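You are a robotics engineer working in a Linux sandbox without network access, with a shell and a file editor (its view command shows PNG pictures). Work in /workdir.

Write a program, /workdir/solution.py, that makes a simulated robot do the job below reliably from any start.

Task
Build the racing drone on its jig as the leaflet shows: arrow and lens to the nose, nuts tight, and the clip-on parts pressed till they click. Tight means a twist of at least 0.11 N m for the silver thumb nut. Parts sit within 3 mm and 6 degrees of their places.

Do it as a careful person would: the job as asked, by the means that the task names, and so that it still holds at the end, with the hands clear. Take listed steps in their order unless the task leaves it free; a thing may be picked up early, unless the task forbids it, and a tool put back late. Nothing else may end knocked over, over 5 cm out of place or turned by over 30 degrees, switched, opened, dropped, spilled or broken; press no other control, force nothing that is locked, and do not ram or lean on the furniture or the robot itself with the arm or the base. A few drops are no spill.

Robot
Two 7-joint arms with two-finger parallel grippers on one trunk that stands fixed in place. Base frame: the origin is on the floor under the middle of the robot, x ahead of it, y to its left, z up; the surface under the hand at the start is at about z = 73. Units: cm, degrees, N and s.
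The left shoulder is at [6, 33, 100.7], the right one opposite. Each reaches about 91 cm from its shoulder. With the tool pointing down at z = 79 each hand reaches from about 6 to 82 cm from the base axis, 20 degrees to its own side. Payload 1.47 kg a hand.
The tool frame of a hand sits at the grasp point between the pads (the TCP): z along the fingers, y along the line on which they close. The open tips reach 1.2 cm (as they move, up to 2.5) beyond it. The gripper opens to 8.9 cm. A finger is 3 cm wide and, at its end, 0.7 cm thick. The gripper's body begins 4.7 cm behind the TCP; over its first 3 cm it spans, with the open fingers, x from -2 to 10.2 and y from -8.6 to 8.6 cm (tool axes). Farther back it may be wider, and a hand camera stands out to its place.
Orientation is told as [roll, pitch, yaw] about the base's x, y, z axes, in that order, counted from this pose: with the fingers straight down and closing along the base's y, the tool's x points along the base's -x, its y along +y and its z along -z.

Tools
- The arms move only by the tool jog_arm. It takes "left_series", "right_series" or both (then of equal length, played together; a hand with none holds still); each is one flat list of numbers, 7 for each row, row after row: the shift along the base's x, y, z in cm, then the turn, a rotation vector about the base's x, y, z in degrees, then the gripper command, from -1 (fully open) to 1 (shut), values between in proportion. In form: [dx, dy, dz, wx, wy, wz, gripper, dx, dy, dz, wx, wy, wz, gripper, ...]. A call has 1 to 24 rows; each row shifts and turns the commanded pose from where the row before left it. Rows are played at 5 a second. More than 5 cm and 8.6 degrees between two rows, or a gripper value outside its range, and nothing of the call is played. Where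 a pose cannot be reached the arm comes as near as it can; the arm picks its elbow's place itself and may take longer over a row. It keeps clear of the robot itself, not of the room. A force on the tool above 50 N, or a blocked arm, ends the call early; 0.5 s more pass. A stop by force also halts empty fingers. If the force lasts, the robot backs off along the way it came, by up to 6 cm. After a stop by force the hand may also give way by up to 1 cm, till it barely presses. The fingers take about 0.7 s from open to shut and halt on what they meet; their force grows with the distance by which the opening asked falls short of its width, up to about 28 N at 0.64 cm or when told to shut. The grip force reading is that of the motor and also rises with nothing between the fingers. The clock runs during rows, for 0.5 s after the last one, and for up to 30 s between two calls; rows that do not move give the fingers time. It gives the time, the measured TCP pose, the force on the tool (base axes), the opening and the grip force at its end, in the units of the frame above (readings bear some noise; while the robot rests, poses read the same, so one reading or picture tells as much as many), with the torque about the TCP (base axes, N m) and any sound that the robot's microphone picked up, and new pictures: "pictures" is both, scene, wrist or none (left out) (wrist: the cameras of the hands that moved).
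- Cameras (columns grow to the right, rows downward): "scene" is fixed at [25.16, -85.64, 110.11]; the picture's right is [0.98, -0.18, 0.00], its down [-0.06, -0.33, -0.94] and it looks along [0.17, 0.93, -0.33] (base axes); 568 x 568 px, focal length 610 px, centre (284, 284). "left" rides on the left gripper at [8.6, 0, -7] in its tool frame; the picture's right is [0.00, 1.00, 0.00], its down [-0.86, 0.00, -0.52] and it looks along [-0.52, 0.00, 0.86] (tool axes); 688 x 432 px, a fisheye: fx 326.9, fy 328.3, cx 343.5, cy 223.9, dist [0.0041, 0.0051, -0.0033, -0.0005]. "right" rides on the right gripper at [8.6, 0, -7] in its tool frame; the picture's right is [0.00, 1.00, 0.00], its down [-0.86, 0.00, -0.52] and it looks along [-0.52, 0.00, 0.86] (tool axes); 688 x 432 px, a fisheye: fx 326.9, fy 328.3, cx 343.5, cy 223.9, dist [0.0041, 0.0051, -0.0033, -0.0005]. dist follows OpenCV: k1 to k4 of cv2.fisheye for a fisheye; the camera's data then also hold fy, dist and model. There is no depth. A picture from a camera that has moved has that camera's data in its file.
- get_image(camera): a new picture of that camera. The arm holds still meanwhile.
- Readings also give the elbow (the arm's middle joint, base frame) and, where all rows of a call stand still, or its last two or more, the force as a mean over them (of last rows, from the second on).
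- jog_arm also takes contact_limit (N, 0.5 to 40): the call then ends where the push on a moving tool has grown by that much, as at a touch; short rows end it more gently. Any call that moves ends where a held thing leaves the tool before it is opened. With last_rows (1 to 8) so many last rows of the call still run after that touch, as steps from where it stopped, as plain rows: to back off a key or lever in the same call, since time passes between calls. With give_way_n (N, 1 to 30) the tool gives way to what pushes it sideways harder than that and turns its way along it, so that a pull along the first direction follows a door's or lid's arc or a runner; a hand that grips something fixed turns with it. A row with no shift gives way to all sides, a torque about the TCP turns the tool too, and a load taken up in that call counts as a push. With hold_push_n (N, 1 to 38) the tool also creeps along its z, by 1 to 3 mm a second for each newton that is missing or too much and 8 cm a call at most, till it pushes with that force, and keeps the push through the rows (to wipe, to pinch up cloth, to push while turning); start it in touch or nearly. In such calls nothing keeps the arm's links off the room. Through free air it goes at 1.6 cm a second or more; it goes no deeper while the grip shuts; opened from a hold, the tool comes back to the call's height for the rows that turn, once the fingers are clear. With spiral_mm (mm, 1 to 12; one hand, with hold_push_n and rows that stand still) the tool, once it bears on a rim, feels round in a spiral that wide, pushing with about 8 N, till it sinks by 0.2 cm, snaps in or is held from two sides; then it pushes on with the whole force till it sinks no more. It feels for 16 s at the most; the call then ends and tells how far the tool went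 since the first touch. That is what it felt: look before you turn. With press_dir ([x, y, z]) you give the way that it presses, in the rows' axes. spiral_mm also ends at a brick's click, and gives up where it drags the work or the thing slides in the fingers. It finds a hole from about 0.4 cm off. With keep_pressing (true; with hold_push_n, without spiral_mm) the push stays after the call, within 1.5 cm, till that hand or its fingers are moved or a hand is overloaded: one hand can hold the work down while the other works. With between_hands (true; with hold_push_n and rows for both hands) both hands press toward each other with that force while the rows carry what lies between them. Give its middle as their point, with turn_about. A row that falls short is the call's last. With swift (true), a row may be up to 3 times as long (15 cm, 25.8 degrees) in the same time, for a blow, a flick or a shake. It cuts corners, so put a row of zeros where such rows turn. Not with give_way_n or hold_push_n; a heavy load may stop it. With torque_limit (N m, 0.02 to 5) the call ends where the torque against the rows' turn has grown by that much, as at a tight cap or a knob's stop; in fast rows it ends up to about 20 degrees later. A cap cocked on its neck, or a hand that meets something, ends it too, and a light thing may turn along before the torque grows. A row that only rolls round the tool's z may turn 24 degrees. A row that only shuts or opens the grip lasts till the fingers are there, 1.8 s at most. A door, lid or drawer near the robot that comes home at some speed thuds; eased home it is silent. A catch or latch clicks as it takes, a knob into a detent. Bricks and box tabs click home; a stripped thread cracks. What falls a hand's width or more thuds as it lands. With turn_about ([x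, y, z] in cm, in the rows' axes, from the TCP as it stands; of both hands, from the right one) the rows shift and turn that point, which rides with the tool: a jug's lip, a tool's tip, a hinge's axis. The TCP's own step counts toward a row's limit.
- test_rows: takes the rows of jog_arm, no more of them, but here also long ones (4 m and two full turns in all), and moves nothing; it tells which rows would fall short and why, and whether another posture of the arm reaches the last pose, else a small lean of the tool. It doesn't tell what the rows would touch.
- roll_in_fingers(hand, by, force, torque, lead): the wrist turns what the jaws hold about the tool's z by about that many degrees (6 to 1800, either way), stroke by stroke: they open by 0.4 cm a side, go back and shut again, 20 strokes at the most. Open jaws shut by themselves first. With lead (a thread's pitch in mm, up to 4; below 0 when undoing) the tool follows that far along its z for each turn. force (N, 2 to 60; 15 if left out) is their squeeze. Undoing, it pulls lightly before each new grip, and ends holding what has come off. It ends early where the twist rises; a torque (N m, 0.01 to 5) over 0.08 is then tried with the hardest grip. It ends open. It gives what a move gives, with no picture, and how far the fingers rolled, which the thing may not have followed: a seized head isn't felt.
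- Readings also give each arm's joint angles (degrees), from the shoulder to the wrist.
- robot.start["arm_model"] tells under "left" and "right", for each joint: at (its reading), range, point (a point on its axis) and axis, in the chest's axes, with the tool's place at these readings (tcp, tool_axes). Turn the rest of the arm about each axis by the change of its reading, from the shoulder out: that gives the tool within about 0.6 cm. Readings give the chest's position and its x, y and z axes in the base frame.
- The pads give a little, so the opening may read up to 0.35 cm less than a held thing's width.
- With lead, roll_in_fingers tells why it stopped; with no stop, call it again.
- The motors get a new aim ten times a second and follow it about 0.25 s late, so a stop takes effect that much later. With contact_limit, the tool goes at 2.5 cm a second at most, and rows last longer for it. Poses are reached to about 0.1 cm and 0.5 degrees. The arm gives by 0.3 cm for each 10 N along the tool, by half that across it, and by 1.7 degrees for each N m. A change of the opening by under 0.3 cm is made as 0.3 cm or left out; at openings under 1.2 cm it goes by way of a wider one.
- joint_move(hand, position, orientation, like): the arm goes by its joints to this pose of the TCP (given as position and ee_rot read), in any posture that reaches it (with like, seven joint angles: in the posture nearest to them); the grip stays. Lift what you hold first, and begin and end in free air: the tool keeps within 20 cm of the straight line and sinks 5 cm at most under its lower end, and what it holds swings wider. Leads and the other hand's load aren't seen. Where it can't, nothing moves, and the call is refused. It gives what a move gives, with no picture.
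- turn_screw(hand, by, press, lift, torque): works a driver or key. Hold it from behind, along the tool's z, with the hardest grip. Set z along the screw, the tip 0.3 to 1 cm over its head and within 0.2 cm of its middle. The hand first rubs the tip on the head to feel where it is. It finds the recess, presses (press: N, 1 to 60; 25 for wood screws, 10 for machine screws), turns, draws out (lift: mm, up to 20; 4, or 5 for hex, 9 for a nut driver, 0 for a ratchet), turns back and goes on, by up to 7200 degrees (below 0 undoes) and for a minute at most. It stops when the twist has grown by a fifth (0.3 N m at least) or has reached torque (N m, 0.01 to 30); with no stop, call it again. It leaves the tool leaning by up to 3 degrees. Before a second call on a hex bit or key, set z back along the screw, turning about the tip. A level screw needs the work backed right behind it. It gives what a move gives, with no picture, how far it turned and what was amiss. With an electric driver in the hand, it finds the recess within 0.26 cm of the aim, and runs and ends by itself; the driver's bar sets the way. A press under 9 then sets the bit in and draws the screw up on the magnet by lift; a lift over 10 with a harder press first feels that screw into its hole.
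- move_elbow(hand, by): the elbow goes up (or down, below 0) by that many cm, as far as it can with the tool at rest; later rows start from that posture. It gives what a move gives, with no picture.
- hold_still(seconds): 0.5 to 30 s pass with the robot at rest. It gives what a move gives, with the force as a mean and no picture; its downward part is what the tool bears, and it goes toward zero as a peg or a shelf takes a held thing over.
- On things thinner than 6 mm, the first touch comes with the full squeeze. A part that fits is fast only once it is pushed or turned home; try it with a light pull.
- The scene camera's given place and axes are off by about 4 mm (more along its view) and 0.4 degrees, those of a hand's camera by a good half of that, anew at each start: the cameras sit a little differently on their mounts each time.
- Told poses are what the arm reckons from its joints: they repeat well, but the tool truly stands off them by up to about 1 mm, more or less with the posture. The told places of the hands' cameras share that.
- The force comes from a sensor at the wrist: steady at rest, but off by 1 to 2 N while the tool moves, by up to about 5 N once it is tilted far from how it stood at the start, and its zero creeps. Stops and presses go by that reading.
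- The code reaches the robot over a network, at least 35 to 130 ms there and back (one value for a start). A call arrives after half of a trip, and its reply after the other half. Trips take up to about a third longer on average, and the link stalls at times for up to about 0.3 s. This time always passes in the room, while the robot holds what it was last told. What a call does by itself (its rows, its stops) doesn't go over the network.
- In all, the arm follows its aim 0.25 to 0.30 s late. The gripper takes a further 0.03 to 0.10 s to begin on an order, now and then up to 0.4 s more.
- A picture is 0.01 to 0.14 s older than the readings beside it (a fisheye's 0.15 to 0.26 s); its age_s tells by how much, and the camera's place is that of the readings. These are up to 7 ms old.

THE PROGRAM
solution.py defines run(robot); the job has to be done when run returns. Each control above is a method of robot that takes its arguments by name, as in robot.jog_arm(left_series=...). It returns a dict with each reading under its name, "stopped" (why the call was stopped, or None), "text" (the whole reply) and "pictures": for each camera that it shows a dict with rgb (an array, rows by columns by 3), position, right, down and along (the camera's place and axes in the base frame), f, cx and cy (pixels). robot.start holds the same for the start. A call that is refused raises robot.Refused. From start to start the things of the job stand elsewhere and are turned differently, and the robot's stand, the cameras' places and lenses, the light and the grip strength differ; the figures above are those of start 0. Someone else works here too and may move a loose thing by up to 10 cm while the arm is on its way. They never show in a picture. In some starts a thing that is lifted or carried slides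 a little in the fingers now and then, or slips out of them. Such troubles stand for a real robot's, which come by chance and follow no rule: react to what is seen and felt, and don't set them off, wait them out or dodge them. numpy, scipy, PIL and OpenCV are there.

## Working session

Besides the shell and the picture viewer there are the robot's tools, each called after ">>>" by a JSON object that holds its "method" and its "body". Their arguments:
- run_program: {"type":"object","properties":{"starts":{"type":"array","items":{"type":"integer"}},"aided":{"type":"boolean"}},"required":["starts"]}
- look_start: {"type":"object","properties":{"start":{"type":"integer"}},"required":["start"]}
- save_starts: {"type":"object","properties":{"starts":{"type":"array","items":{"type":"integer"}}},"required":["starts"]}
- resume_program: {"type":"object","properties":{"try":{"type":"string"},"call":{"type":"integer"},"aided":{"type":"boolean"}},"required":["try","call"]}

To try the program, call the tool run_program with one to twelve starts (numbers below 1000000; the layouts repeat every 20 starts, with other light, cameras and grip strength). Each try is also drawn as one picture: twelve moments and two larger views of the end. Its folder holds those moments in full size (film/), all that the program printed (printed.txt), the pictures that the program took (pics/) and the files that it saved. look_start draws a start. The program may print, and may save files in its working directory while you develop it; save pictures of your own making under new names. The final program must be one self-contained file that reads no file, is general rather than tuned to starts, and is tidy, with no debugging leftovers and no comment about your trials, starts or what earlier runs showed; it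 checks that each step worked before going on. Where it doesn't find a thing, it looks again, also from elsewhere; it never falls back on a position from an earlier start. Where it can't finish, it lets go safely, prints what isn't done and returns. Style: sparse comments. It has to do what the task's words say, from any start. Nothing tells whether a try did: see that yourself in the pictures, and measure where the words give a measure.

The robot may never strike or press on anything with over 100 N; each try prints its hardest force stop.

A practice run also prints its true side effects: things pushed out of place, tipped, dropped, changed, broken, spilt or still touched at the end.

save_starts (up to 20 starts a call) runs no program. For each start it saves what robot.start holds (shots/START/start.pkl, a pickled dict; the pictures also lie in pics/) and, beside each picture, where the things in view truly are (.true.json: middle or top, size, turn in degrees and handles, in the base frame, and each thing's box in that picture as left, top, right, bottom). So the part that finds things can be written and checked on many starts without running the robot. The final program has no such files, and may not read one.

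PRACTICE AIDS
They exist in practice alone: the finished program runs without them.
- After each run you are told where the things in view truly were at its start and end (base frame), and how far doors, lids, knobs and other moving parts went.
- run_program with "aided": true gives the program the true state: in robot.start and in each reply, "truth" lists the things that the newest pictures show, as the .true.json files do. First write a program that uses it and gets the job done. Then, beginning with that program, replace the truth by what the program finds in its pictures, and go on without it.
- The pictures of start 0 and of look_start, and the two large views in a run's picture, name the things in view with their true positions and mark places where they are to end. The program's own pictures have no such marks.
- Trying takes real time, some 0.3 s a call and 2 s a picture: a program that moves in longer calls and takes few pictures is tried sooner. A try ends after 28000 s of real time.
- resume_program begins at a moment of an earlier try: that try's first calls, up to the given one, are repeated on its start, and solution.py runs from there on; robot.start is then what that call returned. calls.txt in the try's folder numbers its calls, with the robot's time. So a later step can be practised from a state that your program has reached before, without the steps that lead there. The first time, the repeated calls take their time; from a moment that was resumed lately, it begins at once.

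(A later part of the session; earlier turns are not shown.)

```bash
cd /workdir && cat src/e_plan.py && cat src/d_motion.py
```

```text
# ---------------------------------------------------------------- grips

class Grip:
    """A hold on a part: the finger tips are at (x, 0, z) of the frame in which it lies on the table."""

    def __init__(self, width, x, z, yaw, pitch=0.0, builds=True):
        self.width, self.pitch, self.builds = width, pitch, builds
        axes = tool(yaw, pitch)
        tips = np.array([x, 0, z + 1.5 * abs(np.sin(np.radians(pitch)))])
        self.T = pose(tips - axes[:, 2] * tip_reach(width), axes)


def grips(width, x, z, yaws, steepest, builds=True):
    """Grips at these yaws, upright or leaning; those that lean by more than steepest only serve to fetch."""
    return [Grip(width, x, z, yaw, pitch, builds and abs(pitch) <= steepest)
            for yaw in yaws for pitch in (0, 10, -10, 20, -20, 32, -32)]


QUARTERS = (0, 90, 180, 270)
GRIPS = {
    CLAMP: grips(5.49, 0, 0.03, QUARTERS, 0), CLAMP_ON_BLOCK: grips(5.49, 0, 0.85, QUARTERS, 0),
    SPEED: grips(4.09, 0, 0.06, QUARTERS, 0), FLIGHT: grips(4.09, 0, 0.06, QUARTERS, 0),
    POD: grips(2.6, 0, 1.0, (0, 180), 10),
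    DECK: grips(5.49, 0, 2.0, (0, 180), 0), NUT: grips(1.77, 0, 0.6, range(0, 360, 30), 0),
    BATTERY: grips(2.9, 0, 1.5, (0, 180), 10) + grips(7.38, 0, 1.5, (90, 270), 0, False),
    ANTENNA: grips(1.8, -2.0, 0.25, (0, 180), 0, False) + [Grip(1.45, 0.9, 0.2, 0, pitch) for pitch in (50, 56)]}
for _kind in ARMS.values():
    GRIPS[_kind] = (grips(1.47, 3.5, 0.08, [0], 10) + grips(1.47, 3.5, 0.08, [180], 0, False)
                    + grips(2.7, MOTOR, 1.0, (45, 90, 135, 225, 270, 315), 0, False))
for _kind in PROPELLERS.values():
    GRIPS[_kind] = grips(1.36, 0, 0.82, range(0, 360, 30), 10)


def rests(name):
    """The ways in which this part may lie; it is set down in the first."""
    return [kind for kind in GRIPS if kind.name == name]


def hand_clearance(T, gap, things):
    """How far the fingers, and how far the hand's body, stay from the things."""
    out = []
    for part in (fingers(gap), BODY):
        least = 9.0
        for thing in things:
            between = inv(T) @ thing.T
            if norm(between[:3, 3]) < thing.kind.radius + (14 if part is not BODY else 24):
                least = min(least, part.clearance(carry(between, thing.kind.shape.cloud)).min())
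        out.append(least)
    return out


class Step:
    """One part's place, told in the frame of the jig or of the part that an earlier step, the host, put in.
    Above that place the part meets posts, pins or a rim at the entries, and a clip or thread at stop."""

    def __init__(self, kind, place, yaw, entries, stop=0.0, clips=False, host=None):
        self.kind, self.stop, self.clips, self.host = kind, stop, clips, host
        self.part, self.regrips = None, 0
        self.entries = [z - place[2] for z in entries]
        period = 30 if kind is NUT or kind in PROPELLERS.values() else 90 if kind is ANTENNA else kind.period
        self.goals = [pose(place, yaw + float(angle)) for angle in range(0, 360, period)]


def leaflet_steps():
    colours, both = ('blue', 'red') * 2, (POST_TIP, PIN_TIP)
    stack, rim = PLATE_TOP + 0.9, PLATE_TOP + SOCKET_DEPTH
    arms = [Step(ARMS[colours[k]], (a * POST, b * POST, PLATE_TOP + 0.03), 45 + 90 * k, both)
            for k, (a, b) in enumerate(CORNERS)]
    deck = Step(DECK, (0, 0, stack), 0, [POST_TIP, POST_TIP - 2.8])
    return arms + [
        Step(CLAMP, (0, 0, stack - 0.3), 0, both),
        Step(SPEED, (0, 0, stack), 0, [PIN_TIP]),
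        Step(FLIGHT, (0, 0, stack + 0.8), 0, [PIN_TIP]),
        Step(ANTENNA, (TAIL_SOCKET, 0, PLATE_TOP + 0.03), 0, [rim], 0.17, True),
        Step(POD, (NOSE_SOCKET, 0, PLATE_TOP + 0.03), 0, [rim], 0.15, True),
        deck,
        *(Step(NUT, (a * POST, b * POST, stack + 3.05), 0, [POST_TIP], 0.6) for a, b in CORNERS),
        Step(BATTERY, (0, 0, 3.1), 0, [3.5], 0.16, True, deck),
        *(Step(PROPELLERS[colour], (MOTOR, 0, 2.29), 0, [SHAFT_TIP], 0.22, True, arm)
          for colour, arm in zip(colours, arms))]


# ---------------------------------------------------------------- the robot

class Trouble(Exception):
    """A step didn't go as planned; the caller looks again and tries anew."""


def split_turn(T):
    """The tool's yaw, and the rotation vector by which it leans."""
    axis = np.cross(-Z, T[:3, 2])
    lean = unit(axis) * np.degrees(np.arctan2(norm(axis), -T[2, 2]))
    return yaw_of(rot(-lean) @ T[:3, :3] @ DOWN), lean


class Arm:
    """An arm's kinematics."""

    def __init__(self, start, side):
        model = start['arm_model'][side]
        chest = frame_of(start['chest position'], start['chest axes'])
        self.at, self.limits = np.array(model['at'], float), np.array(model['range'], float)
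        self.points, self.axes = carry(chest, model['point']), unit(np.array(model['axis']) @ chest[:3, :3].T)
        self.tcp = chest @ frame_of(model['tcp'], model['tool_axes'])
        self.shoulder = self.points[0]
        self.bases = np.array([carry(chest, start['arm_model'][s]['point'][0])[:2] for s in ('left', 'right')])

    def forward(self, joints):
        R, t = np.eye(3), np.zeros(3)
        points, axes = np.zeros((2, 7, 3))
        for i, turn in enumerate(rot(self.axes * (joints - self.at)[:, None])):
            points[i], axes[i] = R @ self.points[i] + t, R @ self.axes[i]
            R, t = R @ turn, t + R @ (self.points[i] - turn @ self.points[i])
        return pose(t, R) @ self.tcp, points, axes

    def bearing(self, T):
        return float(np.degrees(np.arctan2(*(T[:3, 3] - self.shoulder)[1::-1])))

    def distance(self, T):
        return norm((T[:3, 3] - self.shoulder)[:2])

    def twist(self, T):
        """How far the camera's side of the hand is turned away from straight outward."""
        return wrap(split_turn(T)[0] - 180 - self.bearing(T))

    def posture(self, T):
        """The joint angles, with the elbow straight above, that reach the pose; None if there are none."""
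        joints = np.array([self.bearing(T) * np.sign(self.axes[0, 2]), 20, 0, 100, 0, 60,
                           -self.twist(T) * np.sign(self.axes[6] @ self.tcp[:3, 2])])
        free = [0, 1, 3, 4, 5, 6]
        for _ in range(30):
            now, points, axes = self.forward(joints)
            miss = np.r_[T[:3, 3] - now[:3, 3], 20 * np.radians(rotvec(T[:3, :3] @ now[:3, :3].T))]
            if np.abs(miss).max() < 0.03:
                inside = (joints > self.limits[:, 0] + 6) & (joints < self.limits[:, 1] - 6)
                return joints if inside.all() else None
            J = np.vstack([np.cross(axes, now[:3, 3] - points).T, 20 * axes.T])[:, free]
            step = np.degrees(J.T @ np.linalg.solve(J @ J.T + 0.5 * np.eye(6), miss))
            joints[free] += step * min(1, 25 / np.abs(step).max())
        return None

    def reaches(self, T):
        wrist = carry(T, [[0, 0, 0], [0, 0, -27]])[:, None, :2]
        return (np.linalg.norm(wrist - self.bases, axis=-1).min() > 23 and abs(self.twist(T)) < 163
                and self.distance(T) < 88 and self.posture(shifted(T, heading(self.bearing(T)) * 1.5)) is not None)

    def path(self, start, goal):
        """Poses from start to goal, one for each row; the wrist turns the way that its range allows."""
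        (yaw, lean), (end_yaw, end_lean) = split_turn(start), split_turn(goal)
        turn = wrap(end_yaw - yaw)
        if abs(turn) > 20:
            turn = self.twist(goal) - self.twist(start) + wrap(self.bearing(goal) - self.bearing(start))
        shift = goal[:3, 3] - start[:3, 3]
        count = int(max(norm(shift) / 3.5, (abs(turn) + norm(end_lean - lean)) / 7.5)) + 1
        nearest = min(25, self.distance(start), self.distance(goal))
        poses = []
        for s in np.arange(1, count + 1) / count:
            T = pose(start[:3, 3] + s * shift, rot(lean + s * (end_lean - lean)) @ tool(yaw + s * turn))
            poses.append(shifted(T, heading(self.bearing(T)) * max(nearest - self.distance(T), 0)))
        return poses


class Hand(Arm):
    """An arm with its gripper and camera. aim is the commanded pose; load is the held part, in the tool's frame."""

    def __init__(self, robot, readings, side):
        super().__init__(robot.start, side)
        self.robot, self.readings, self.side = robot, readings, side
        self.aim, self.order = self.T, self.gap
        self.load, self.width, self.clicks = None, 0.0, 0
        picture = robot.start['pictures'][side]
        self.mount = inv(self.T) @ frame_of(picture['position'], [picture[k] for k in ('right', 'down', 'along')])

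    def read(self, name):
        return np.array(self.readings[f'{self.side}_{name}'], float)

    @property
    def T(self):
        turn = Rotation.from_euler('xyz', self.read('ee_rot'), degrees=True).as_matrix()
        return pose(self.read('position'), turn @ DOWN)

    @property
    def gap(self):
        return float(self.read('finger_gap'))

    def bulk(self, gap=None):
        """Points that bound the hand and its load, in the tool's frame."""
        parts = [fingers(self.gap if gap is None else gap).corners, BODY.cloud]
        return np.vstack(parts + ([carry(self.load.T, self.load.kind.shape.corners)] if self.load else []))

    def call(self, name, **arguments):
        reply = getattr(self.robot, name)(**arguments)
        self.readings.update(reply)
        self.clicks += any(sound in str(reply.get('heard')) for sound in ('snap', 'click'))
        return reply

    def series(self, poses):
        way = [self.aim] + poses
        grip = np.clip(1 - 2 * self.order / WIDEST, -1, 1)
        rows = [np.r_[b[:3, 3] - a[:3, 3], rotvec(b[:3, :3] @ a[:3, :3].T), grip] for a, b in zip(way, way[1:])]
        return {self.side + '_series': np.ravel(rows).tolist()}

    def can_follow(self, poses):
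        try:
            return 'fall short' not in self.robot.test_rows(**self.series(poses[::-1][::len(poses) // 24 + 1][::-1]))['text']
        except self.robot.Refused:
            return True

    def play(self, poses, **options):
        """Plays one row for each pose; tells whether they ran to their end."""
        rows = []
        for a, b in zip([self.aim] + poses, poses):
            step = offset(a, b)
            count = int(max(norm(step[:3]) / 4.8, norm(step[3:]) / 8.4)) + 1
            rows += [nudged(a, step * k / count) for k in range(1, count)] + [b]
        for first in range(0, len(rows), 24):
            part = rows[first:first + 24]
            stopped = self.call('jog_arm', **self.series(part), **options)['stopped']
            self.aim = part[-1]
            if stopped or 'hold_push_n' in options:
                self.aim = shifted(self.aim, Z * (self.T[2, 3] - self.aim[2, 3]))
            miss = offset(self.aim, self.T)
            short = norm(miss[:3]) > 0.5 or norm(miss[3:]) > 3
            if short:
                self.aim = self.T
            if self.load and (self.gap < 0.7 * self.width or 'left the tool' in (stopped or '')):
                name, self.load = self.load.kind.name, None
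                raise Trouble(f'the {name} slipped out of the fingers')
            if stopped or short:
                return False
        return True

    def follow(self, poses, rest=1, **options):
        return self.play(poses + poses[-1:] * rest, **options)

    def go(self, goal, **options):
        return self.follow(self.path(self.aim, goal), **options)

    def settle(self, goal, point=np.zeros(3), within=0.07):
        """Goes to the goal, and corrects by halves until this point of the tool's frame is close."""
        for _ in range(4):
            if not self.go(goal, rest=2):
                return False
            miss = carry(goal, point) - carry(self.T, point)
            if norm(miss * [1, 1, 0.4]) < within and norm(offset(self.T, goal)[3:]) < 0.7:
                return True
            self.aim = nudged(self.aim, offset(self.aim, self.T) * (0.8 if norm(miss) > 0.2 else 0.5))
        return self.go(goal)

    def lower(self, depth, marks, limit):
        """Goes straight down until it touches, slowly near the marked depths; tells whether it touched."""
        poses, done = [], 0.0
        while done < depth:
            done = min(done + (0.13 if any(-0.6 < done - mark < 0.3 for mark in marks) else 0.45), depth)
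            poses.append(shifted(self.aim, -Z * done))
        return not self.play(poses, contact_limit=limit)

    def press(self, force, **options):
        self.play([self.aim] * 12, hold_push_n=force, press_dir=[0, 0, -1], **options)
        if options:
            self.aim = self.T

    def jump(self, goal):
        """Goes by the joints, which also brings the elbow back to its best place."""
        joints = self.posture(goal)
        angles = Rotation.from_matrix(goal[:3, :3] @ DOWN).as_euler('xyz', degrees=True)
        try:
            reply = self.call('joint_move', hand=self.side, position=goal[:3, 3].tolist(), orientation=angles.tolist(),
                              **({} if joints is None else {'like': joints.tolist()}))
        except self.robot.Refused:
            return False
        self.aim = self.T if reply['stopped'] else goal
        return not reply['stopped']

    def open(self, gap):
        self.order, self.load = min(gap, WIDEST), None
        self.play([self.aim] * 2)

    def shut(self):
        self.order = 0.0
        self.play([self.aim] * 2)

    def look(self):
        picture = self.robot.get_image(camera=self.side)['pictures'][self.side]
        return View(picture, self)
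```

```bash
cd /workdir && cat src/c_sight.py && cat src/b_parts.py
```

```text
# ---------------------------------------------------------------- finding things

CHROMA = np.array([[2, -1, -1], [0, 3 ** 0.5, -3 ** 0.5]], np.float32).T / 6 ** 0.5
TABLE_TINT = np.array([0.094, 0.092], np.float32)
HUES = {'red': (5, 15), 'orange': (35, 8), 'yellow': (53, 7), 'golden': (48, 18), 'green': (125, 40),
        'blue': (-138, 26), 'purple': (-80, 22)}


def ramp(x, low, high):
    return np.clip((x - low) / (high - low), 0, 1)


def blurred(image, sigma):
    return cv2.GaussianBlur(image, (0, 0), sigma)


def unhidden(view):
    """The pixels that show neither the hand nor the lens's rim."""
    mask = np.zeros(view.rgb.shape[:2], np.uint8)
    cv2.circle(mask, tuple(int(c) for c in view.centre), 315, 1, -1)
    mask[395:] = 0
    for _, _, corners in fingers(view.gap).solids:
        hull = cv2.convexHull(np.int32(view.pixels(carry(view.tcp, corners))))
        cv2.fillConvexPoly(mask, hull, 0)
    return cv2.erode(mask, np.ones((15, 15), np.uint8)).astype(np.float32)


def colour_maps(view, level):
    """For each named colour, how much each pixel looks like it, judged against the table around it."""
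    seen = unhidden(view)
    image = np.dstack([view.logs.mean(-1), view.logs @ CHROMA])
    small = cv2.resize(image, None, fx=0.25, fy=0.25, interpolation=cv2.INTER_AREA)
    uv = np.dstack(np.meshgrid(np.arange(small.shape[1]), np.arange(small.shape[0]))) * 4 + 1.5
    rays = view.rays(uv)
    ground = view.eye + rays * ((level - view.eye[2]) / np.minimum(rays[..., 2:], -0.01))
    usable = (sample(seen, uv) > 0.9) & (np.abs(ground[..., :2] - [55, 5]) < [35, 62]).all(-1)
    usable = usable if usable.sum() > 300 else sample(seen, uv) > 0.9
    values = small[usable]
    values = values[values[:, 0] > np.percentile(values[:, 0], 85) - 0.5]
    votes = values[::len(values) // 300 + 1]
    alike = (np.abs(votes[:, None, 1:] - votes[:, 1:]).max(-1) < 0.025).sum(1)
    common = votes[alike > 0.2 * alike.max()]
    warmth = common[:, 1:] @ TABLE_TINT
    table = np.median(common[warmth > np.percentile(warmth, 85) - 0.002], 0)
    local = np.broadcast_to(table, small.shape)
    for tolerance in ([0.45, 0.028, 0.028], [0.15, 0.025, 0.025]):
        weight = (usable & (np.abs(small - local) < tolerance).all(-1)).astype(np.float32)
        local = (blurred(small * weight[..., None], 12) + 0.01 * table) / (blurred(weight, 12) + 0.01)[..., None]
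    image = image - cv2.resize(local, image.shape[1::-1])
    light, tint = image[..., 0], image[..., 1:] + TABLE_TINT
    strength, hue = np.linalg.norm(tint, axis=-1), np.degrees(np.arctan2(tint[..., 1], tint[..., 0]))
    maps = {name: ramp(strength, 0.17, 0.3) * ramp(np.abs(wrap(hue - mid)), width + 10, width)
            for name, (mid, width) in HUES.items()}
    smooth = blurred(image[..., 1:], 1.0)
    plain = ramp(np.linalg.norm(smooth, axis=-1), 0.11, 0.06)
    maps.update(dark=ramp(light, -0.5, -0.85) * ramp(strength, 0.45, 0.25), light=ramp(light, -0.5, -0.1),
                plain=plain * ramp(light, -0.9, -0.6), bare=plain * ramp(np.abs(light), 0.3, 0.18),
                pale=ramp(smooth @ TABLE_TINT / (TABLE_TINT @ TABLE_TINT), -0.15, -0.55) * ramp(light, -0.8, -0.5)
                * ramp(strength, 0.3, 0.2), level=light, seen=seen)
    return {name: (m * seen).astype(np.float32) for name, m in maps.items()}


class Plan:
    """The colours of one or more views, laid out on the table's plane or on planes above it."""

    def __init__(self, views, level, middle, reach, cell):
        for view in views:
            view.maps = view.maps or colour_maps(view, level)
        self.views, self.level, self.cell = views, level, cell
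        steps = np.arange(-int(reach / cell), int(reach / cell) + 1) * cell
        self.xy = np.stack(np.meshgrid(steps, steps, indexing='ij'), -1) + middle[:2]
        self.sources, self.layers = {}, {}

    def source(self, z):
        if z not in self.sources:
            points = np.dstack([self.xy, np.full(self.xy.shape[:2], self.level + z)])
            uvs = [view.pixels(points).astype(np.float32) for view in self.views]
            weights = np.ones((1, 1, 1), np.float32)
            if len(uvs) > 1:
                weights = np.float32([sample(view.maps['seen'], uv) * unit(view.eye - points)[..., 2] ** 12
                                      for view, uv in zip(self.views, uvs)])
                weights /= weights.sum(0) + 1e-4
            self.sources[z] = list(zip(self.views, uvs, weights))
        return self.sources[z]

    def layer(self, colour, z=0.0):
        if (colour, z) not in self.layers:
            if colour[0] == '-':
                out = self.layer('seen', z) - self.layer(colour[1:], z)
            elif colour in ('pit', 'crease'):
                width, low, high = (0.9, 0.1, 0.45) if colour == 'pit' else (3.0, 0.05, 0.3)
                light = self.layer('level', z)
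                depth = ndimage.grey_closing(light, int(width / self.cell) | 1) - light
                out = ramp(ndimage.maximum_filter(depth, int(0.2 / self.cell) | 1), low, high)
            else:
                out = sum(w * cv2.remap(view.maps[colour], uv, None, cv2.INTER_LINEAR)
                          for view, uv, w in self.source(z))
            self.layers[colour, z] = out
        return self.layers[colour, z]

    def match(self, spots, yaws, least):
        """The (score, pose) of each place where these spots show their colours."""
        pad = int(max(np.linalg.norm(points[:, :2], axis=1).max() for _, points in spots) / self.cell) + 2
        n = len(self.xy) - 2 * pad
        best, angles = np.zeros((2, n, n), np.float32)
        for yaw in yaws:
            score = np.ones((n, n), np.float32)
            for colour, points in spots:
                total = np.zeros((n, n), np.float32)
                cells = np.rint(carry(pose(turn=yaw), points)[:, :2] / self.cell).astype(int) + pad
                for (i, j), z in zip(cells, points[:, 2]):
                    total += self.layer(colour, z)[i:i + n, j:j + n]
                score *= total / len(points)
            angles[score > best] = yaw
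            best = np.maximum(best, score)
        xy, found = self.xy[pad:-pad, pad:-pad], []
        best += 0.02 * blurred(best, 1.5)
        while best.max() > least and len(found) < 15:
            cell = np.unravel_index(best.argmax(), best.shape)
            found.append((float(best[cell]), pose([*xy[cell], self.level], float(angles[cell]))))
            best[np.linalg.norm(xy - xy[cell], axis=-1) < 1.6] = 0
        return found

    def find(self, kind, least=0.2):
        return [Thing(kind, T @ kind.lies, score)
                for score, T in self.match(kind.spots, np.arange(0.0, kind.period, 7.5), least)]


class Thing:
    def __init__(self, kind, T, score=1.0):
        self.kind, self.T, self.score = kind, T, score
        self.view = self.home = None

    @property
    def cloud(self):
        return carry(self.T, self.kind.shape.cloud)

    @property
    def lying(self):
        return self.T @ inv(self.kind.lies)

    @property
    def place(self):
        return self.lying[:3, 3]


def sightings(views, level, kinds):
    """Each thing that the views suggest, the likeliest first."""
    found = []
    for view in views:
        height = view.eye[2] - level
        plan = Plan([view], level, view.eye, height, 0.2)
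        for thing in (thing for kind in kinds for thing in plan.find(kind)):
            thing.score *= 1 - 0.25 * norm(thing.place[:2] - view.eye[:2]) / height
            thing.view = view
            found.append(thing)
    return sorted(found, key=lambda thing: -thing.score)


class Table:
    """Where the table is bare, and where the leaflet stands, from views of all of it."""

    def __init__(self, views, level, jig):
        self.level = level
        self.update(views)
        labels, _ = ndimage.label(ndimage.binary_opening(self.bare, iterations=3))
        top = labels == 1 + np.argmax(np.bincount(labels.ravel(), minlength=2)[1:])
        self.rim = cv2.convexHull(np.float32(self.xy[top]))[:, 0]
        self.leaflet = self.find_leaflet(Plan(views, level, carry(jig, [-22, 0, 0]), 45, 0.25), jig)

    def update(self, views):
        plan = Plan(views, self.level, np.array([58.0, 4.0]), 76, 0.4)
        self.xy, self.cell, self.bare = plan.xy, plan.cell, plan.layer('plain') > 0.5

    def vacate(self, thing):
        self.bare |= ndimage.binary_dilation(self.footprint([thing]), iterations=4)

    def space(self, things):
        """How far each cell is from the table's rim and from all that lies on it."""
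        free = self.bare & self.within(self.xy, 1.0) & ~self.footprint(things)
        return ndimage.distance_transform_edt(free) * self.cell

    def find_leaflet(self, plan, jig):
        """Finds the shadow along the leaflet's foot, and takes the leaflet as a wedge that leans back from it."""
        along = np.arange(-20.5, 21, 1.0)
        spots = [('crease', dots([0], along, 0)), ('plain', dots([1.5, 2.5], along[::2], 0)),
                 ('-crease', dots([0], [-23.5, -22.5, 22.5, 23.5], 0)), ('-bare', dots([-3, -5, -7], along[::2], 0))]
        found = [T for _, T in plan.match(spots, yaw_of(jig) + np.arange(-30, 30.1, 1.0), 0.05)
                 if carry(inv(jig), T[:3, 3])[0] < -13]
        foot, half = (found[0], 22.5) if found else (jig @ pose((-19, 0, 0)), 35)
        return Shape().block([[0.3, -1], [0.3, 0], [-13.5, 29], [-45, 29], [-45, -1]], -half, half,
                             foot @ pose(turn=rot(X * 90)))

    def within(self, xy, margin):
        sides = unit(np.roll(self.rim, -1, 0) - self.rim)
        inward = np.c_[-sides[:, 1], sides[:, 0]]
        return (xy @ inward.T - (self.rim * inward).sum(1) > margin).all(-1)

    def cells(self, points):
        return np.clip(np.rint((points[..., :2] - self.xy[0, 0]) / self.cell), 0, len(self.xy) - 1).astype(np.int32)

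    def footprint(self, things):
        mask = np.zeros(self.bare.shape, np.uint8)
        for thing in things:
            for _, _, corners in thing.kind.shape.solids:
                cv2.fillConvexPoly(mask, cv2.convexHull(self.cells(carry(thing.T, corners))[:, ::-1].copy()), 1)
        return mask > 0

    def sort_out(self, found, wanted, taken):
        """Picks the wanted number of each kind, none of them on top of another."""
        things, mask = [], self.footprint(taken)
        for thing in found:
            if sum(t.kind.name == thing.kind.name for t in things) >= wanted[thing.kind.name]:
                continue
            core = carry(thing.lying, thing.kind.spots[0][1])
            if (self.within(thing.place[:2], 0.5) and self.leaflet.clearance(thing.place[None])[0] > 0.5
                    and mask[tuple(self.cells(core).T)].mean() < 0.2):
                things.append(thing)
                mask |= ndimage.binary_dilation(self.footprint([thing]), iterations=2)
        return things


# ---------------------------------------------------------------- the kit
# Each part's origin is at its underside, with x towards the nose.

POST, PIN, MOTOR = 2.7, 1.525, 7.46
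PLATE_TOP, POST_TIP, PIN_TIP, SHAFT_TIP = 1.667, 6.8, 4.55, 3.1
NOSE_SOCKET, TAIL_SOCKET, SOCKET_DEPTH = 5.8, -5.82, 0.52


def square(half):
    return rectangle(-half, half, -half, half)


def corner_patch(a, b, inner, outer):
    return rectangle(*sorted((a * inner, a * outer)), *sorted((b * inner, b * outer)))


def walls(shape, x, a, b, thick, z0, z1):
    for r in (rectangle(x - a - thick, x - a, -b, b), rectangle(x + a, x + a + thick, -b, b),
              rectangle(x - a - thick, x + a + thick, b, b + thick),
              rectangle(x - a - thick, x + a + thick, -b - thick, -b)):
        shape.block(r, z0, z1)


def jig_shape():
    s = Shape(0.2).prism(rounded(square(9.92), 0.9), 0, 0.38, 'grey', 'tb')
    for a, b in CORNERS:
        s.prism(circle(1.07, a * 7.99, b * 7.99), 0.38, PLATE_TOP, 'dark')
        s.mark(circle(0.11, a * 2.5, b * 9.0, 8), 0.585, 'dark')
        s.block(circle(0.3, a * POST, b * POST, 6), PLATE_TOP, POST_TIP)
        s.block(circle(0.2, a * PIN, b * PIN, 6), PLATE_TOP, PIN_TIP)
        s.block(rectangle(*sorted((a * 4.6, a * 6.9)), *sorted((b * 2.0, b * 2.6))), 0.3, PLATE_TOP + 0.3)
    for a in (1, -1):
        s.block(rectangle(*sorted((a * 7.4, a * 8.1)), -1.55, 1.55), 0.3, PLATE_TOP + 0.3)
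    plate = rounded(mirrored([[7.525, 2.02], [4.12, 2.02], [3.45, 3.49]]), 0.5)
    s.prism(plate, PLATE_TOP - 0.25, PLATE_TOP, 'dark', 't', False)
    s.block(square(3.33), PLATE_TOP - 0.25, PLATE_TOP).block(rectangle(-7.2, 7.2, -3.1, 3.1), 0.3, PLATE_TOP - 0.25)
    rim = PLATE_TOP + SOCKET_DEPTH
    for tone, x, a, b in (('orange', NOSE_SOCKET, 1.11, 1.4), ('green', TAIL_SOCKET, 1.0, 1.0)):
        s.prism(rectangle(x - a - 0.19, x + a + 0.19, -b - 0.19, b + 0.19), PLATE_TOP, rim, tone, 'tbv', False)
        s.prism(rectangle(x - a, x + a, -b, b)[::-1], PLATE_TOP, rim, tone, 'tb', False)
        walls(s, x, a, b, 0.19, PLATE_TOP, rim)
    return s


def arm_shape(colour):
    """The origin is the post hole, and x points to the motor."""
    outline = np.array([[-2.43, -0.65], [1.4, -0.74], [6.0, -0.6], [6.0, 0.6], [1.4, 0.74], [-2.43, 0.65]])
    ends = rounded(outline, 0.35)
    s = Shape().prism(np.vstack([ends[:4], outline[1:5], ends[-4:]]), 0, 0.5, 'dark')
    s.rows = [row for row in s.rows if row[0] < 5.7]
    s.prism(circle(1.45, MOTOR), 0, 0.5, 'dark', 'b').block(circle(1.3, MOTOR, 0, 8), 0.5, 0.85)
    s.prism(circle(1.335, MOTOR), 0.85, 2.08, colour).block(circle(0.3, MOTOR, 0, 6), 2.08, SHAFT_TIP)
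    s.prism(rectangle(3.15, 4.26, -0.45, 0.45), 0.5, 0.72, colour, 'tb')
    return s.mark(circle(0.28, 0, 0, 16), 0.5, 'any').mark(circle(0.2, -1.662, 0, 12), 0.5, 'any')


def clamp_shape():
    ear = np.array([[2.387, 1.2], [3.376, 2.02], [3.376, 3.2]])
    s = Shape().prism(rounded(mirrored(np.vstack([ear, ear[::-1, ::-1]])), 0.65), 0, 0.3, 'yellow', 'tbv', False)
    s.block(square(2.35), 0, 0.3)
    for a, b in CORNERS:
        s.block(corner_patch(a, b, 2.1, 3.25), 0, 0.3)
        s.mark(circle(0.28, a * POST, b * POST, 16), 0.3, 'any').mark(circle(0.2, a * PIN, b * PIN, 12), 0.3, 'any')
    return s


def board_shape(colour):
    s = Shape().prism(rounded(square(2.045), 0.3), 0.34, 0.5, 'purple' if colour == 'purple' else 'teal')
    for a, b in CORNERS:
        s.prism(circle(0.425, a * PIN, b * PIN, 16), 0.5, 0.8, 'any' if colour == 'purple' else 'orange')
        s.mark(circle(0.195, a * PIN, b * PIN, 12), 0.8, 'dark').block(circle(0.425, a * PIN, b * PIN, 8), 0, 0.34)
    if colour == 'purple':
        half = [[0.79, 0.83], [0.79, 0.32], [0.0, 0.32]]
        return s.mark([[1.82, 0]] + half + [[x, -y] for x, y in half[::-1]], 0.5, 'bright')
    return s.prism(rectangle(-1.6, 1.6, -1.0, 1.0), 0.5, 0.8, 'bright', 'tb')


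def pod_shape():
    s = Shape().prism(rounded(rectangle(-0.985, 0.985, -1.28, 1.28), 0.25), 0, 2.63, 'orange', 'tbvc')
    return s.prism(circle(0.655), 0.5, 1.88, 'dark', frame=pose((0, 0, 1.4), rot(Y * 75)))


def antenna_shape():
    s = Shape().prism(rounded(square(0.89), 0.25), 0, 1.9, 'green')
    return s.prism(circle(0.245, sides=12), 1.9, 4.23, 'dark', 'v').prism(circle(0.697), 4.23, 5.95, 'green')


def deck_shape():
    outline = rounded(mirrored([[4.185, 1.7], [3.39, 2.25], [3.39, 3.39], [2.07, 3.39], [1.16, 2.39]]), 0.3)
    s = Shape().prism(outline, 2.8, 3.07, 'dark', 'tbv', False)
    s.block(rectangle(-3.38, 3.38, -2.38, 2.38), 2.8, 3.07).block(rectangle(-4.15, 4.15, -1.7, 1.7), 2.8, 3.07)
    for a, b in CORNERS:
        s.block(corner_patch(a, b, 1.9, 3.35), 2.8, 3.07)
        s.prism(circle(0.455, a * POST, b * POST, 16), 0, 2.8, 'purple', 'bv')
        s.mark(circle(0.285, a * POST, b * POST, 16), 3.07, 'dark')
    walls(s, 0, 3.76, 1.51, 0.25, 3.07, 3.35)
    return s.mark(rectangle(-3.755, 3.755, -1.505, 1.505), 3.35, 'any')


def nut_shape():
    s = Shape(0.08).prism(circle(0.87), 0.35, 1.3, 'any', 'tbvc').block(circle(0.5, sides=8), 0, 0.35)
    return s.mark(circle(0.252, sides=16), 1.3, 'dark')


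def battery_shape():
    s = Shape(0.16).prism(rounded(rectangle(-3.665, 3.665, -1.415, 1.415), 0.22), 0.02, 3.0, 'yellow', 'tbc', False)
    s.prism(rounded(rectangle(-3.7, 3.7, -1.45, 1.45), 0.24), 0.2, 2.8, 'yellow', 'v')
    return s.block(rectangle(-3.55, 3.55, -1.3, 1.3), 0, 3.0)


def propeller_shape(colour):
    s = Shape().prism(circle(0.69), 0, 1.1, colour, 'bv').prism(circle(0.665), 1.1, 1.38, 'any', 'tv')
    s.mark(circle(0.455), 1.6, 'any').block(circle(0.5, sides=8), 1.38, 1.6)
    span = [1.0, 2.0, 3.2, 4.5, 5.5, 6.28]
    low = np.c_[span, [0.25, 0.36, 0.52, 0.66, 0.84, 0.67], [0.33, 0.24, 0.21, 0.25, 0.3, 0.48]]
    high = np.c_[span, [-0.29, -0.52, -0.78, -0.89, -0.77, -0.31], [0.64, 0.72, 0.73, 0.69, 0.66, 0.61]]
    edge = np.vstack([high, low[::-1]])
    edge = edge if colour == 'red' else edge[::-1] * [1, -1, 1]
    for angle in (0.0, 120.0, 240.0):
        blade = pose(turn=angle)
        rim = carry(blade, edge)
        for a, b in zip(rim, rim[1:]):
            s.edge(a, b, Z, unit(np.cross(b - a, Z)), colour, 2)
        s.block([[0.7, -0.25], [3.6, -0.75], [6.25, -0.65], [6.25, 0.65], [3.6, 0.75], [0.7, 0.25]], 0.4, 0.6, blade)
    return s


def ring(radius, z, count=8, x=0.0):
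    return np.c_[circle(radius, x, 0, count), np.full(count, z)]


def dots(xs, ys, z):
    return np.array([(x, y, z) for x in xs for y in ys], float)


def spun(points, times):
    return np.vstack([carry(pose(turn=360.0 * k / times), points) for k in range(times)])


class Kind:
    """A sort of part. spots lists the colours it shows from above; a colour with - is one it doesn't show there."""

    def __init__(self, name, shape, period, spots, lies=np.eye(4)):
        self.name, self.shape, self.period, self.spots, self.lies = name, shape, period, spots, lies
        self.lying_shape = Shape().add(shape, lies)
        self.radius = float(np.linalg.norm(self.lying_shape.corners[:, :2], axis=1).max())


def arm_kind(colour):
    return Kind(colour + ' arm', arm_shape(colour), 360, [
        (colour, np.vstack([ring(1.05, 2, 8, MOTOR), dots([3.7], [0], 0.5)])),
        ('dark', dots([-2, -1, 0.7, 1.5, 2.3, 5], [-0.3, 0.3], 0.5)),
        ('-dark', np.vstack([dots([-1.5, 0.5, 2.5, 4], [-1.4, 1.4], 0.5), dots([-3.2], [-0.3, 0, 0.3], 0.5)]))])


def clamp_kind(height):
    z = height + 0.3
    return Kind('clamp plate', clamp_shape(), 90, [
        ('yellow', spun(dots([1, 2], [0, 2], z), 4)), ('yellow', spun([[3.1, 2.4, z], [2.4, 3.1, z]], 4)),
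        ('-yellow', spun([[3, 0.6, z], [3, -0.6, z], [3.9, 2.7, z], [3.9, -2.7, z]], 4))], pose((0, 0, height)))


def propeller_kind(colour):
    blade = dots([1.8, 2.6, 3.4, 4.2, 5.0, 5.7], [-0.2, 0.1], 0.5)
    return Kind(colour + ' propeller', propeller_shape(colour), 120, [
        (colour, carry(pose(turn=angle), blade)) for angle in (0.0, 120.0, 240.0)] + [
        ('-' + colour, spun(np.vstack([dots([-2, -4], [0], 0.5), dots([4], [-1.6, 1.6], 0.5)]), 3))])


JIG = Kind('jig', jig_shape(), 360, [
    ('orange', np.vstack([dots([4.6, 7.0], [-1, 0, 1], 2), dots([5.3, 6.3], [-1.5, 1.5], 2)])),
    ('green', np.vstack([dots([-4.75, -6.9], [-0.6, 0.6], 2), dots([-5.3, -6.3], [-1.1, 1.1], 2)])),
    ('dark', dots([-3.5, -0.5, 0.5, 3.5], [-0.7, 0.7], 1.5)),
    ('pale', np.vstack([dots([-9, -5, 0, 5, 9], [-5.5, 5.5], 0.5), dots([-5, 0, 5], [-9, 9], 0.5)]))])
ARMS = {colour: arm_kind(colour) for colour in ('red', 'blue')}
PROPELLERS = {colour: propeller_kind(colour) for colour in ('red', 'blue')}
CLAMP, CLAMP_ON_BLOCK = clamp_kind(0.0), clamp_kind(1.2)
BLOCK = Kind('block', Shape().block(square(1.5), 0, 1.2), 90, [])
SPEED = Kind('speed board', board_shape('green'), 180, [
    ('green', dots([-0.7, 0, 0.7], [-1.25, 1.25], 0.5)), ('-plain', spun(dots([1.75], [-1.5, 0, 1.5], 0.5), 4)),
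    ('-green', dots([-1.2, 0, 1.2], [-0.5, 0.5], 1)), ('golden', dots([-PIN, PIN], [-PIN, PIN], 1)),
    ('plain', spun(dots([2.7], [-1.3, 1.3], 0.5), 4))])
FLIGHT = Kind('flight board', board_shape('purple'), 360, [
    ('purple', np.vstack([dots([-0.7, 0, 0.7], [-1.2, 1.2], 0.5), dots([1.7], [-0.75, 0.75], 0.5)])),
    ('-purple', dots([0.3, 0.7, 1.1], [0], 0.5)), ('-light', dots([-0.5, -0.8], [0], 0.5)),
    ('light', dots([0.4, 0.7, 1.0], [0], 0.5)), ('plain', spun(dots([2.7], [-1.3, 1.3], 0.5), 4))])
POD = Kind('camera pod', pod_shape(), 360, [
    ('orange', dots([-0.6, 0, 0.6], [-0.9, 0, 0.9], 2.5)), ('dark', dots([1.35, 1.6], [-0.25, 0.25], 2)),
    ('-orange', np.vstack([dots([-0.5, 0.5], [-2, 2], 1.5), dots([-1.8, 1.8], [-0.8, 0.8], 1.5)])),
    ('plain', ring(3.2, 0))])
ANTENNA = Kind('antenna', antenna_shape(), 360, [
    ('green', dots([-2.7, -2.1, -1.4], [-0.65, 0, 0.65], 1.5)), ('green', dots([1.6, 2.1, 2.6], [-0.35, 0.35], 1)),
    ('dark', dots([-0.5, 0, 0.5], [0], 1)),
    ('-green', np.vstack([dots([0], [-0.8, 0.8], 1), dots([1.7, 2.5], [-1, 1], 1), dots([-3.6, 3.6], [0], 1)])),
    ('plain', dots([-2, 0, 2], [-2.2, 2.2], 0))], pose((-3, 0, 0.89), rot(Y * 90)))
DECK = Kind('deck', deck_shape(), 180, [
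    ('dark', dots([-3.7, -2, 0, 2, 3.7], [-1.2, 1.2], 3)), ('dark', dots([-2.7, 2.7], [-2.2, 2.2, -3.1, 3.1], 3)),
    ('-dark', np.vstack([dots([-0.6, 0.6], [-3.2, 3.2], 3), dots([-2.7, 2.7], [-4.2, 4.2], 3)])),
    ('-dark', dots([-5, 5], [-2.5, 0, 2.5], 3))])
NUT = Kind('nut', nut_shape(), 1, [
    ('pit', dots([0], [0], 1.25)), ('pale', ring(0.6, 1.25)), ('plain', ring(1.9, 0)), ('-pale', ring(1.4, 1.25))])
BATTERY = Kind('battery', battery_shape(), 180, [
    ('yellow', dots([-3.2, -1.6, 0, 1.6, 3.2], [-1, 1], 3)), ('yellow', dots([-3.2, 0, 3.2], [-1, 1], 0)),
    ('-yellow', np.vstack([dots([-2.5, 0, 2.5], [-2.1, 2.1], z) for z in (0, 3)] + [dots([-4.4, 4.4], [0], 3)]))])


@lru_cache(maxsize=None)
def finger_shape(gap):
    """Both fingers with their links, in the tool's frame."""
    s = Shape()
    for side in (1, -1):
        finger = pose((0, side * gap / 2, tip_reach(gap) + 0.05), np.array([side * X, -Z, side * Y]).T)
        s.prism(rounded(rectangle(-1.52, 1.52, 0.16, 3.8), 0.3), 0, 0.21, 'dark', frame=finger)
        s.prism(rounded(rectangle(-1.57, 1.57, 0, 4.0), 0.45), 0.21, 0.68, 'dark', solid=False, frame=finger)
        s.block(rectangle(-1.55, 1.55, 0, 4.0), 0.21, 0.68, finger)
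        s.block(rectangle(-1.15, 1.15, 1.3, 4.5), 0.6, 1.25, finger)
        s.block(rectangle(-1.9, 1.9, 3.6, 8), 0.1, 3.5, finger)
    return s


def fingers(gap):
    return finger_shape(round(float(gap), 2))


BODY = Shape().block(rectangle(-3.8, 3.8, -6.5, 6.5), -18, -4.7).block(rectangle(-7, 0, -3.5, 3.5), -16, -8)
BODY.block(rectangle(0, 10.6, -1.8, 1.8), -15, -5.2).block(circle(6, sides=8), -34, -15)
```

```bash
cd /workdir && cat dev/h_base.py dev/h_e2.py dev/o1.py dev/build.py dev/feas.py; ls runs | tail -30
```

```text
import pickle, time, io, sys, traceback
np.set_printoptions(precision=2,suppress=True,linewidth=190)
PICS=[]; TAG=['']; CALLS=[0]
LOG=open('log.txt','w')
def say(*a):
    s=' '.join(str(x) for x in a); LOG.write('# '+s+'\n'); LOG.flush()
def look(self):
    p=self.robot.get_image(camera=self.side)['pictures'][self.side]; CALLS[0]+=1
    p=dict(p,tcp=self.T[:3,3],R=self.T[:3,:3],gap=self.gap,hand=self.side,tag=TAG[0],mount=self.mount.copy(),q=self.read('joint angles'),call=CALLS[0],load=self.load and (self.load.kind.name,self.load.T.copy())); PICS.append(p)
    v=View(p,self); v.index=len(PICS)-1; LOG.write('%d pic %d\n'%(CALLS[0],v.index))
    return v
Hand.look=look; Hand.force=property(lambda s:s.read("force"))
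_call=Hand.call
def call(self,name,**k):
    try: r=_call(self,name,**k); CALLS[0]+=1
    except self.robot.Refused as e:
        say('REFUSED',name,str(e)[:300]); raise
    LOG.write('%d %s %s %s -> %s %s F%s M%s gap %.2f %s\n'%(CALLS[0],self.side,name,{a:(b if 'series' not in a else len(b)//7) for a,b in k.items() if a not in('like','orientation','position','hand')},self.T[:3,3],self.read('ee_rot'),self.force,self.read('moment'),self.gap,(r.get('stopped') or '')[:200].replace('; the commanded pose now lies on the row\'s line, as far along as the tool got','').replace('the force on the tool changed by as much as was asked','TOUCH')))
    t=[l for l in r['text'].split('\n') if l and not l.startswith(('left_','right_','chest','clock','stopped in')) and 'joints allow' not in l]
    if name=='roll_in_fingers' or 'heard' in r['text']: t.append(str({k:v for k,v in r.items() if not k.startswith(('left','right','chest','text','pic'))}))
    if t: LOG.write('    '+' | '.join(t)[:600]+'\n')
    LOG.flush()
    return r
Hand.call=call
def note(self,what,*a):
    if what=='spot' and a[0].view is not None and sys._getframe(2).f_code.co_name!='spot': LOG.write('  refine %s %.2f sup %.2f %s %.1f\n'%(a[0].kind.name,a[2],a[1].support,a[1].T[:3,3],yaw_of(a[1].T)))
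    elif what=='spot': say('spot',a[0].kind.name,'score %.2f sup %.2f'%(a[2],a[1].support),a[1].T[:3,3],'%.1f'%yaw_of(a[1].T))
    elif what=='touch': say('touch %.2f'%a[1],a[2])
    elif what=='grip': say('grip gap %.2f'%a[0].gap,offset(a[2],a[1]))
    else: say(what,*['sup %.2f/%d'%(x.support,x.count) if isinstance(x,Fit) else x for x in a])
Bench.note=note
def key(k): return k.name+('' if k not in GRIPS or rests(k.name)[0] is k else '#%d'%rests(k.name).index(k))
def kinds():
    ks=[v for v in globals().values() if isinstance(v,Kind)]+list(ARMS.values())+list(PROPELLERS.values())
    return {key(k):k for k in ks+list(GRIPS)}
def dump(b,name):
    th=lambda t:(key(t.kind),t.T,t.score)
    d=dict(calls=CALLS[0],readings={k:v for k,v in b.readings.items() if k!='pictures'},level=b.level,jig=b.jig.T,active=b.active and b.active.side,
      loose=[th(t) for t in b.loose],built=[th(t) for t in b.built],fixed=[th(t) for t in b.fixed],parts=[b.built.index(s.part) if s.part else None for s in b.steps],
      table={k:(v.solids if k=='leaflet' else v) for k,v in vars(b.table).items()},
      hands=[{k:(v and th(v) if k=='load' else v) for k,v in vars(h).items() if k not in('robot','readings','reply')} for h in b.hands])
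    pickle.dump(d,open(name,'wb')); say('STATE',name,'call',CALLS[0])
def undump(robot,name):
    d=pickle.load(open(name,'rb')); K=kinds(); th=lambda t:Thing(K[t[0]],t[1],t[2])
    b=Bench.__new__(Bench); b.readings=d['readings']; b.level=d['level']; b.jig=Thing(JIG,d['jig']); b.hands=[]; CALLS[0]=d['calls']
    if robot: b.readings.update({k:v for k,v in robot.start.items() if k!='pictures'})
    for hd in d['hands']:
        h=Hand.__new__(Hand); vars(h).update(hd); h.robot=robot; h.readings=b.readings; h.load=hd['load'] and th(hd['load']); b.hands.append(h)
    b.active=next((h for h in b.hands if h.side==d['active']),None)
    b.loose,b.built,b.fixed=[[th(t) for t in d[k]] for k in('loose','built','fixed')]
    b.steps=leaflet_steps(); b.tried=[]
    for s,i in zip(b.steps,d['parts']): s.part=None if i is None else b.built[i]
    b.table=Table.__new__(Table); vars(b.table).update(d['table']); L=Shape(); L.solids=d['table']['leaflet']; b.table.leaflet=L
    return b
RESUME=None; UPTO=19
_B=Bench; _start=Bench.start; _complete=Bench.complete; _run=run
def start(self):
    if not RESUME: _start(self); dump(self,'s0.pkl')
def complete(self,step):
    i=self.steps.index(step)
    if step.part or i>=UPTO: return
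    _complete(self,step); dump(self,'s%d.pkl'%(i+1))
Bench.start=start; Bench.complete=complete
def run(robot):
    global Bench
    t0=time.time()
    if RESUME: Bench=lambda robot:undump(robot,RESUME)
    try: _run(robot)
    except Exception: print(traceback.format_exc()[-500:]); say('CRASH',traceback.format_exc())
    finally: pickle.dump(PICS,open('pics.pkl','wb'))
import sys,os; sys.path.insert(0,'/workdir/dev')
from dv import *
loadsrc(globals())
os.chdir('/tmp'); exec(open('/workdir/dev/h_base.py').read()); os.chdir('/workdir')
import glob,sys
s=''.join(open(f).read() for f in sorted(glob.glob('/workdir/src/*.py')))
for h in sys.argv[1:]: s+='\n\n'+open('/workdir/dev/'+h).read()
compile(s,'solution.py','exec'); open('/workdir/solution.py','w').write(s); print(len(s.split('\n')),'lines')
exec(open('/workdir/dev/o1.py').read())
for s in range(20):
    S=pickle.load(open(f'shots/{s}/start.pkl','rb'))
    if s<6: print(S['chest position'],np.round(S['chest axes'][0],3),S['arm_model']['left']['point'][0])
class R: start=S
for jx,jy in ((43.5,-2),(43.5,13),(63.5,-2),(63.5,13),(63.5,5),(53.5,5)):
    b=Bench(R); b.jig=Thing(JIG,pose((jx,jy,73),180)); out=[]
    b.table=Table.__new__(Table); b.table.leaflet=Shape().block([[0.3, -1], [0.3, 0], [-13.5, 29], [-45, 29], [-45, -1]], -33, 33, b.jig.T@pose((-20,0,0)) @ pose(turn=rot(X * 90)))
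    for step in b.steps:
        base=step.host.part.T if step.host else b.jig.T; n=[]
        for hand in b.hands:
            ok=[(abs(g.pitch)) for g in GRIPS[step.kind] if g.builds for goal in (step.goals if len(step.goals)<9 else step.goals[:1]) if b.room(hand,base@goal@inv(step.kind.lies)@g.T,g.width+.4,b.built+[b.jig])>-.3]
            n.append('%d%s'%(len(ok),'*' if ok and min(ok)>0 else ''))
        out.append(step.kind.name.split()[-1][:4]+' '+'/'.join(n)); step.part=Thing(step.kind,base@step.goals[0]); b.built.append(step.part)
    print(jx,jy,' '.join(out))
007_start8
007_start9
008_start0
008_start8
008_start9
009_start0
010_start0
011_start0
012_start0
013_start0
014_start0
015_start0
016_start0
016_start1
017_start1
017_start2
017_start3
017_start4
018_start1
018_start10
018_start11
018_start12
018_start15
018_start18
018_start3
018_start5
018_start6
018_start7
018_start8
018_start9
```

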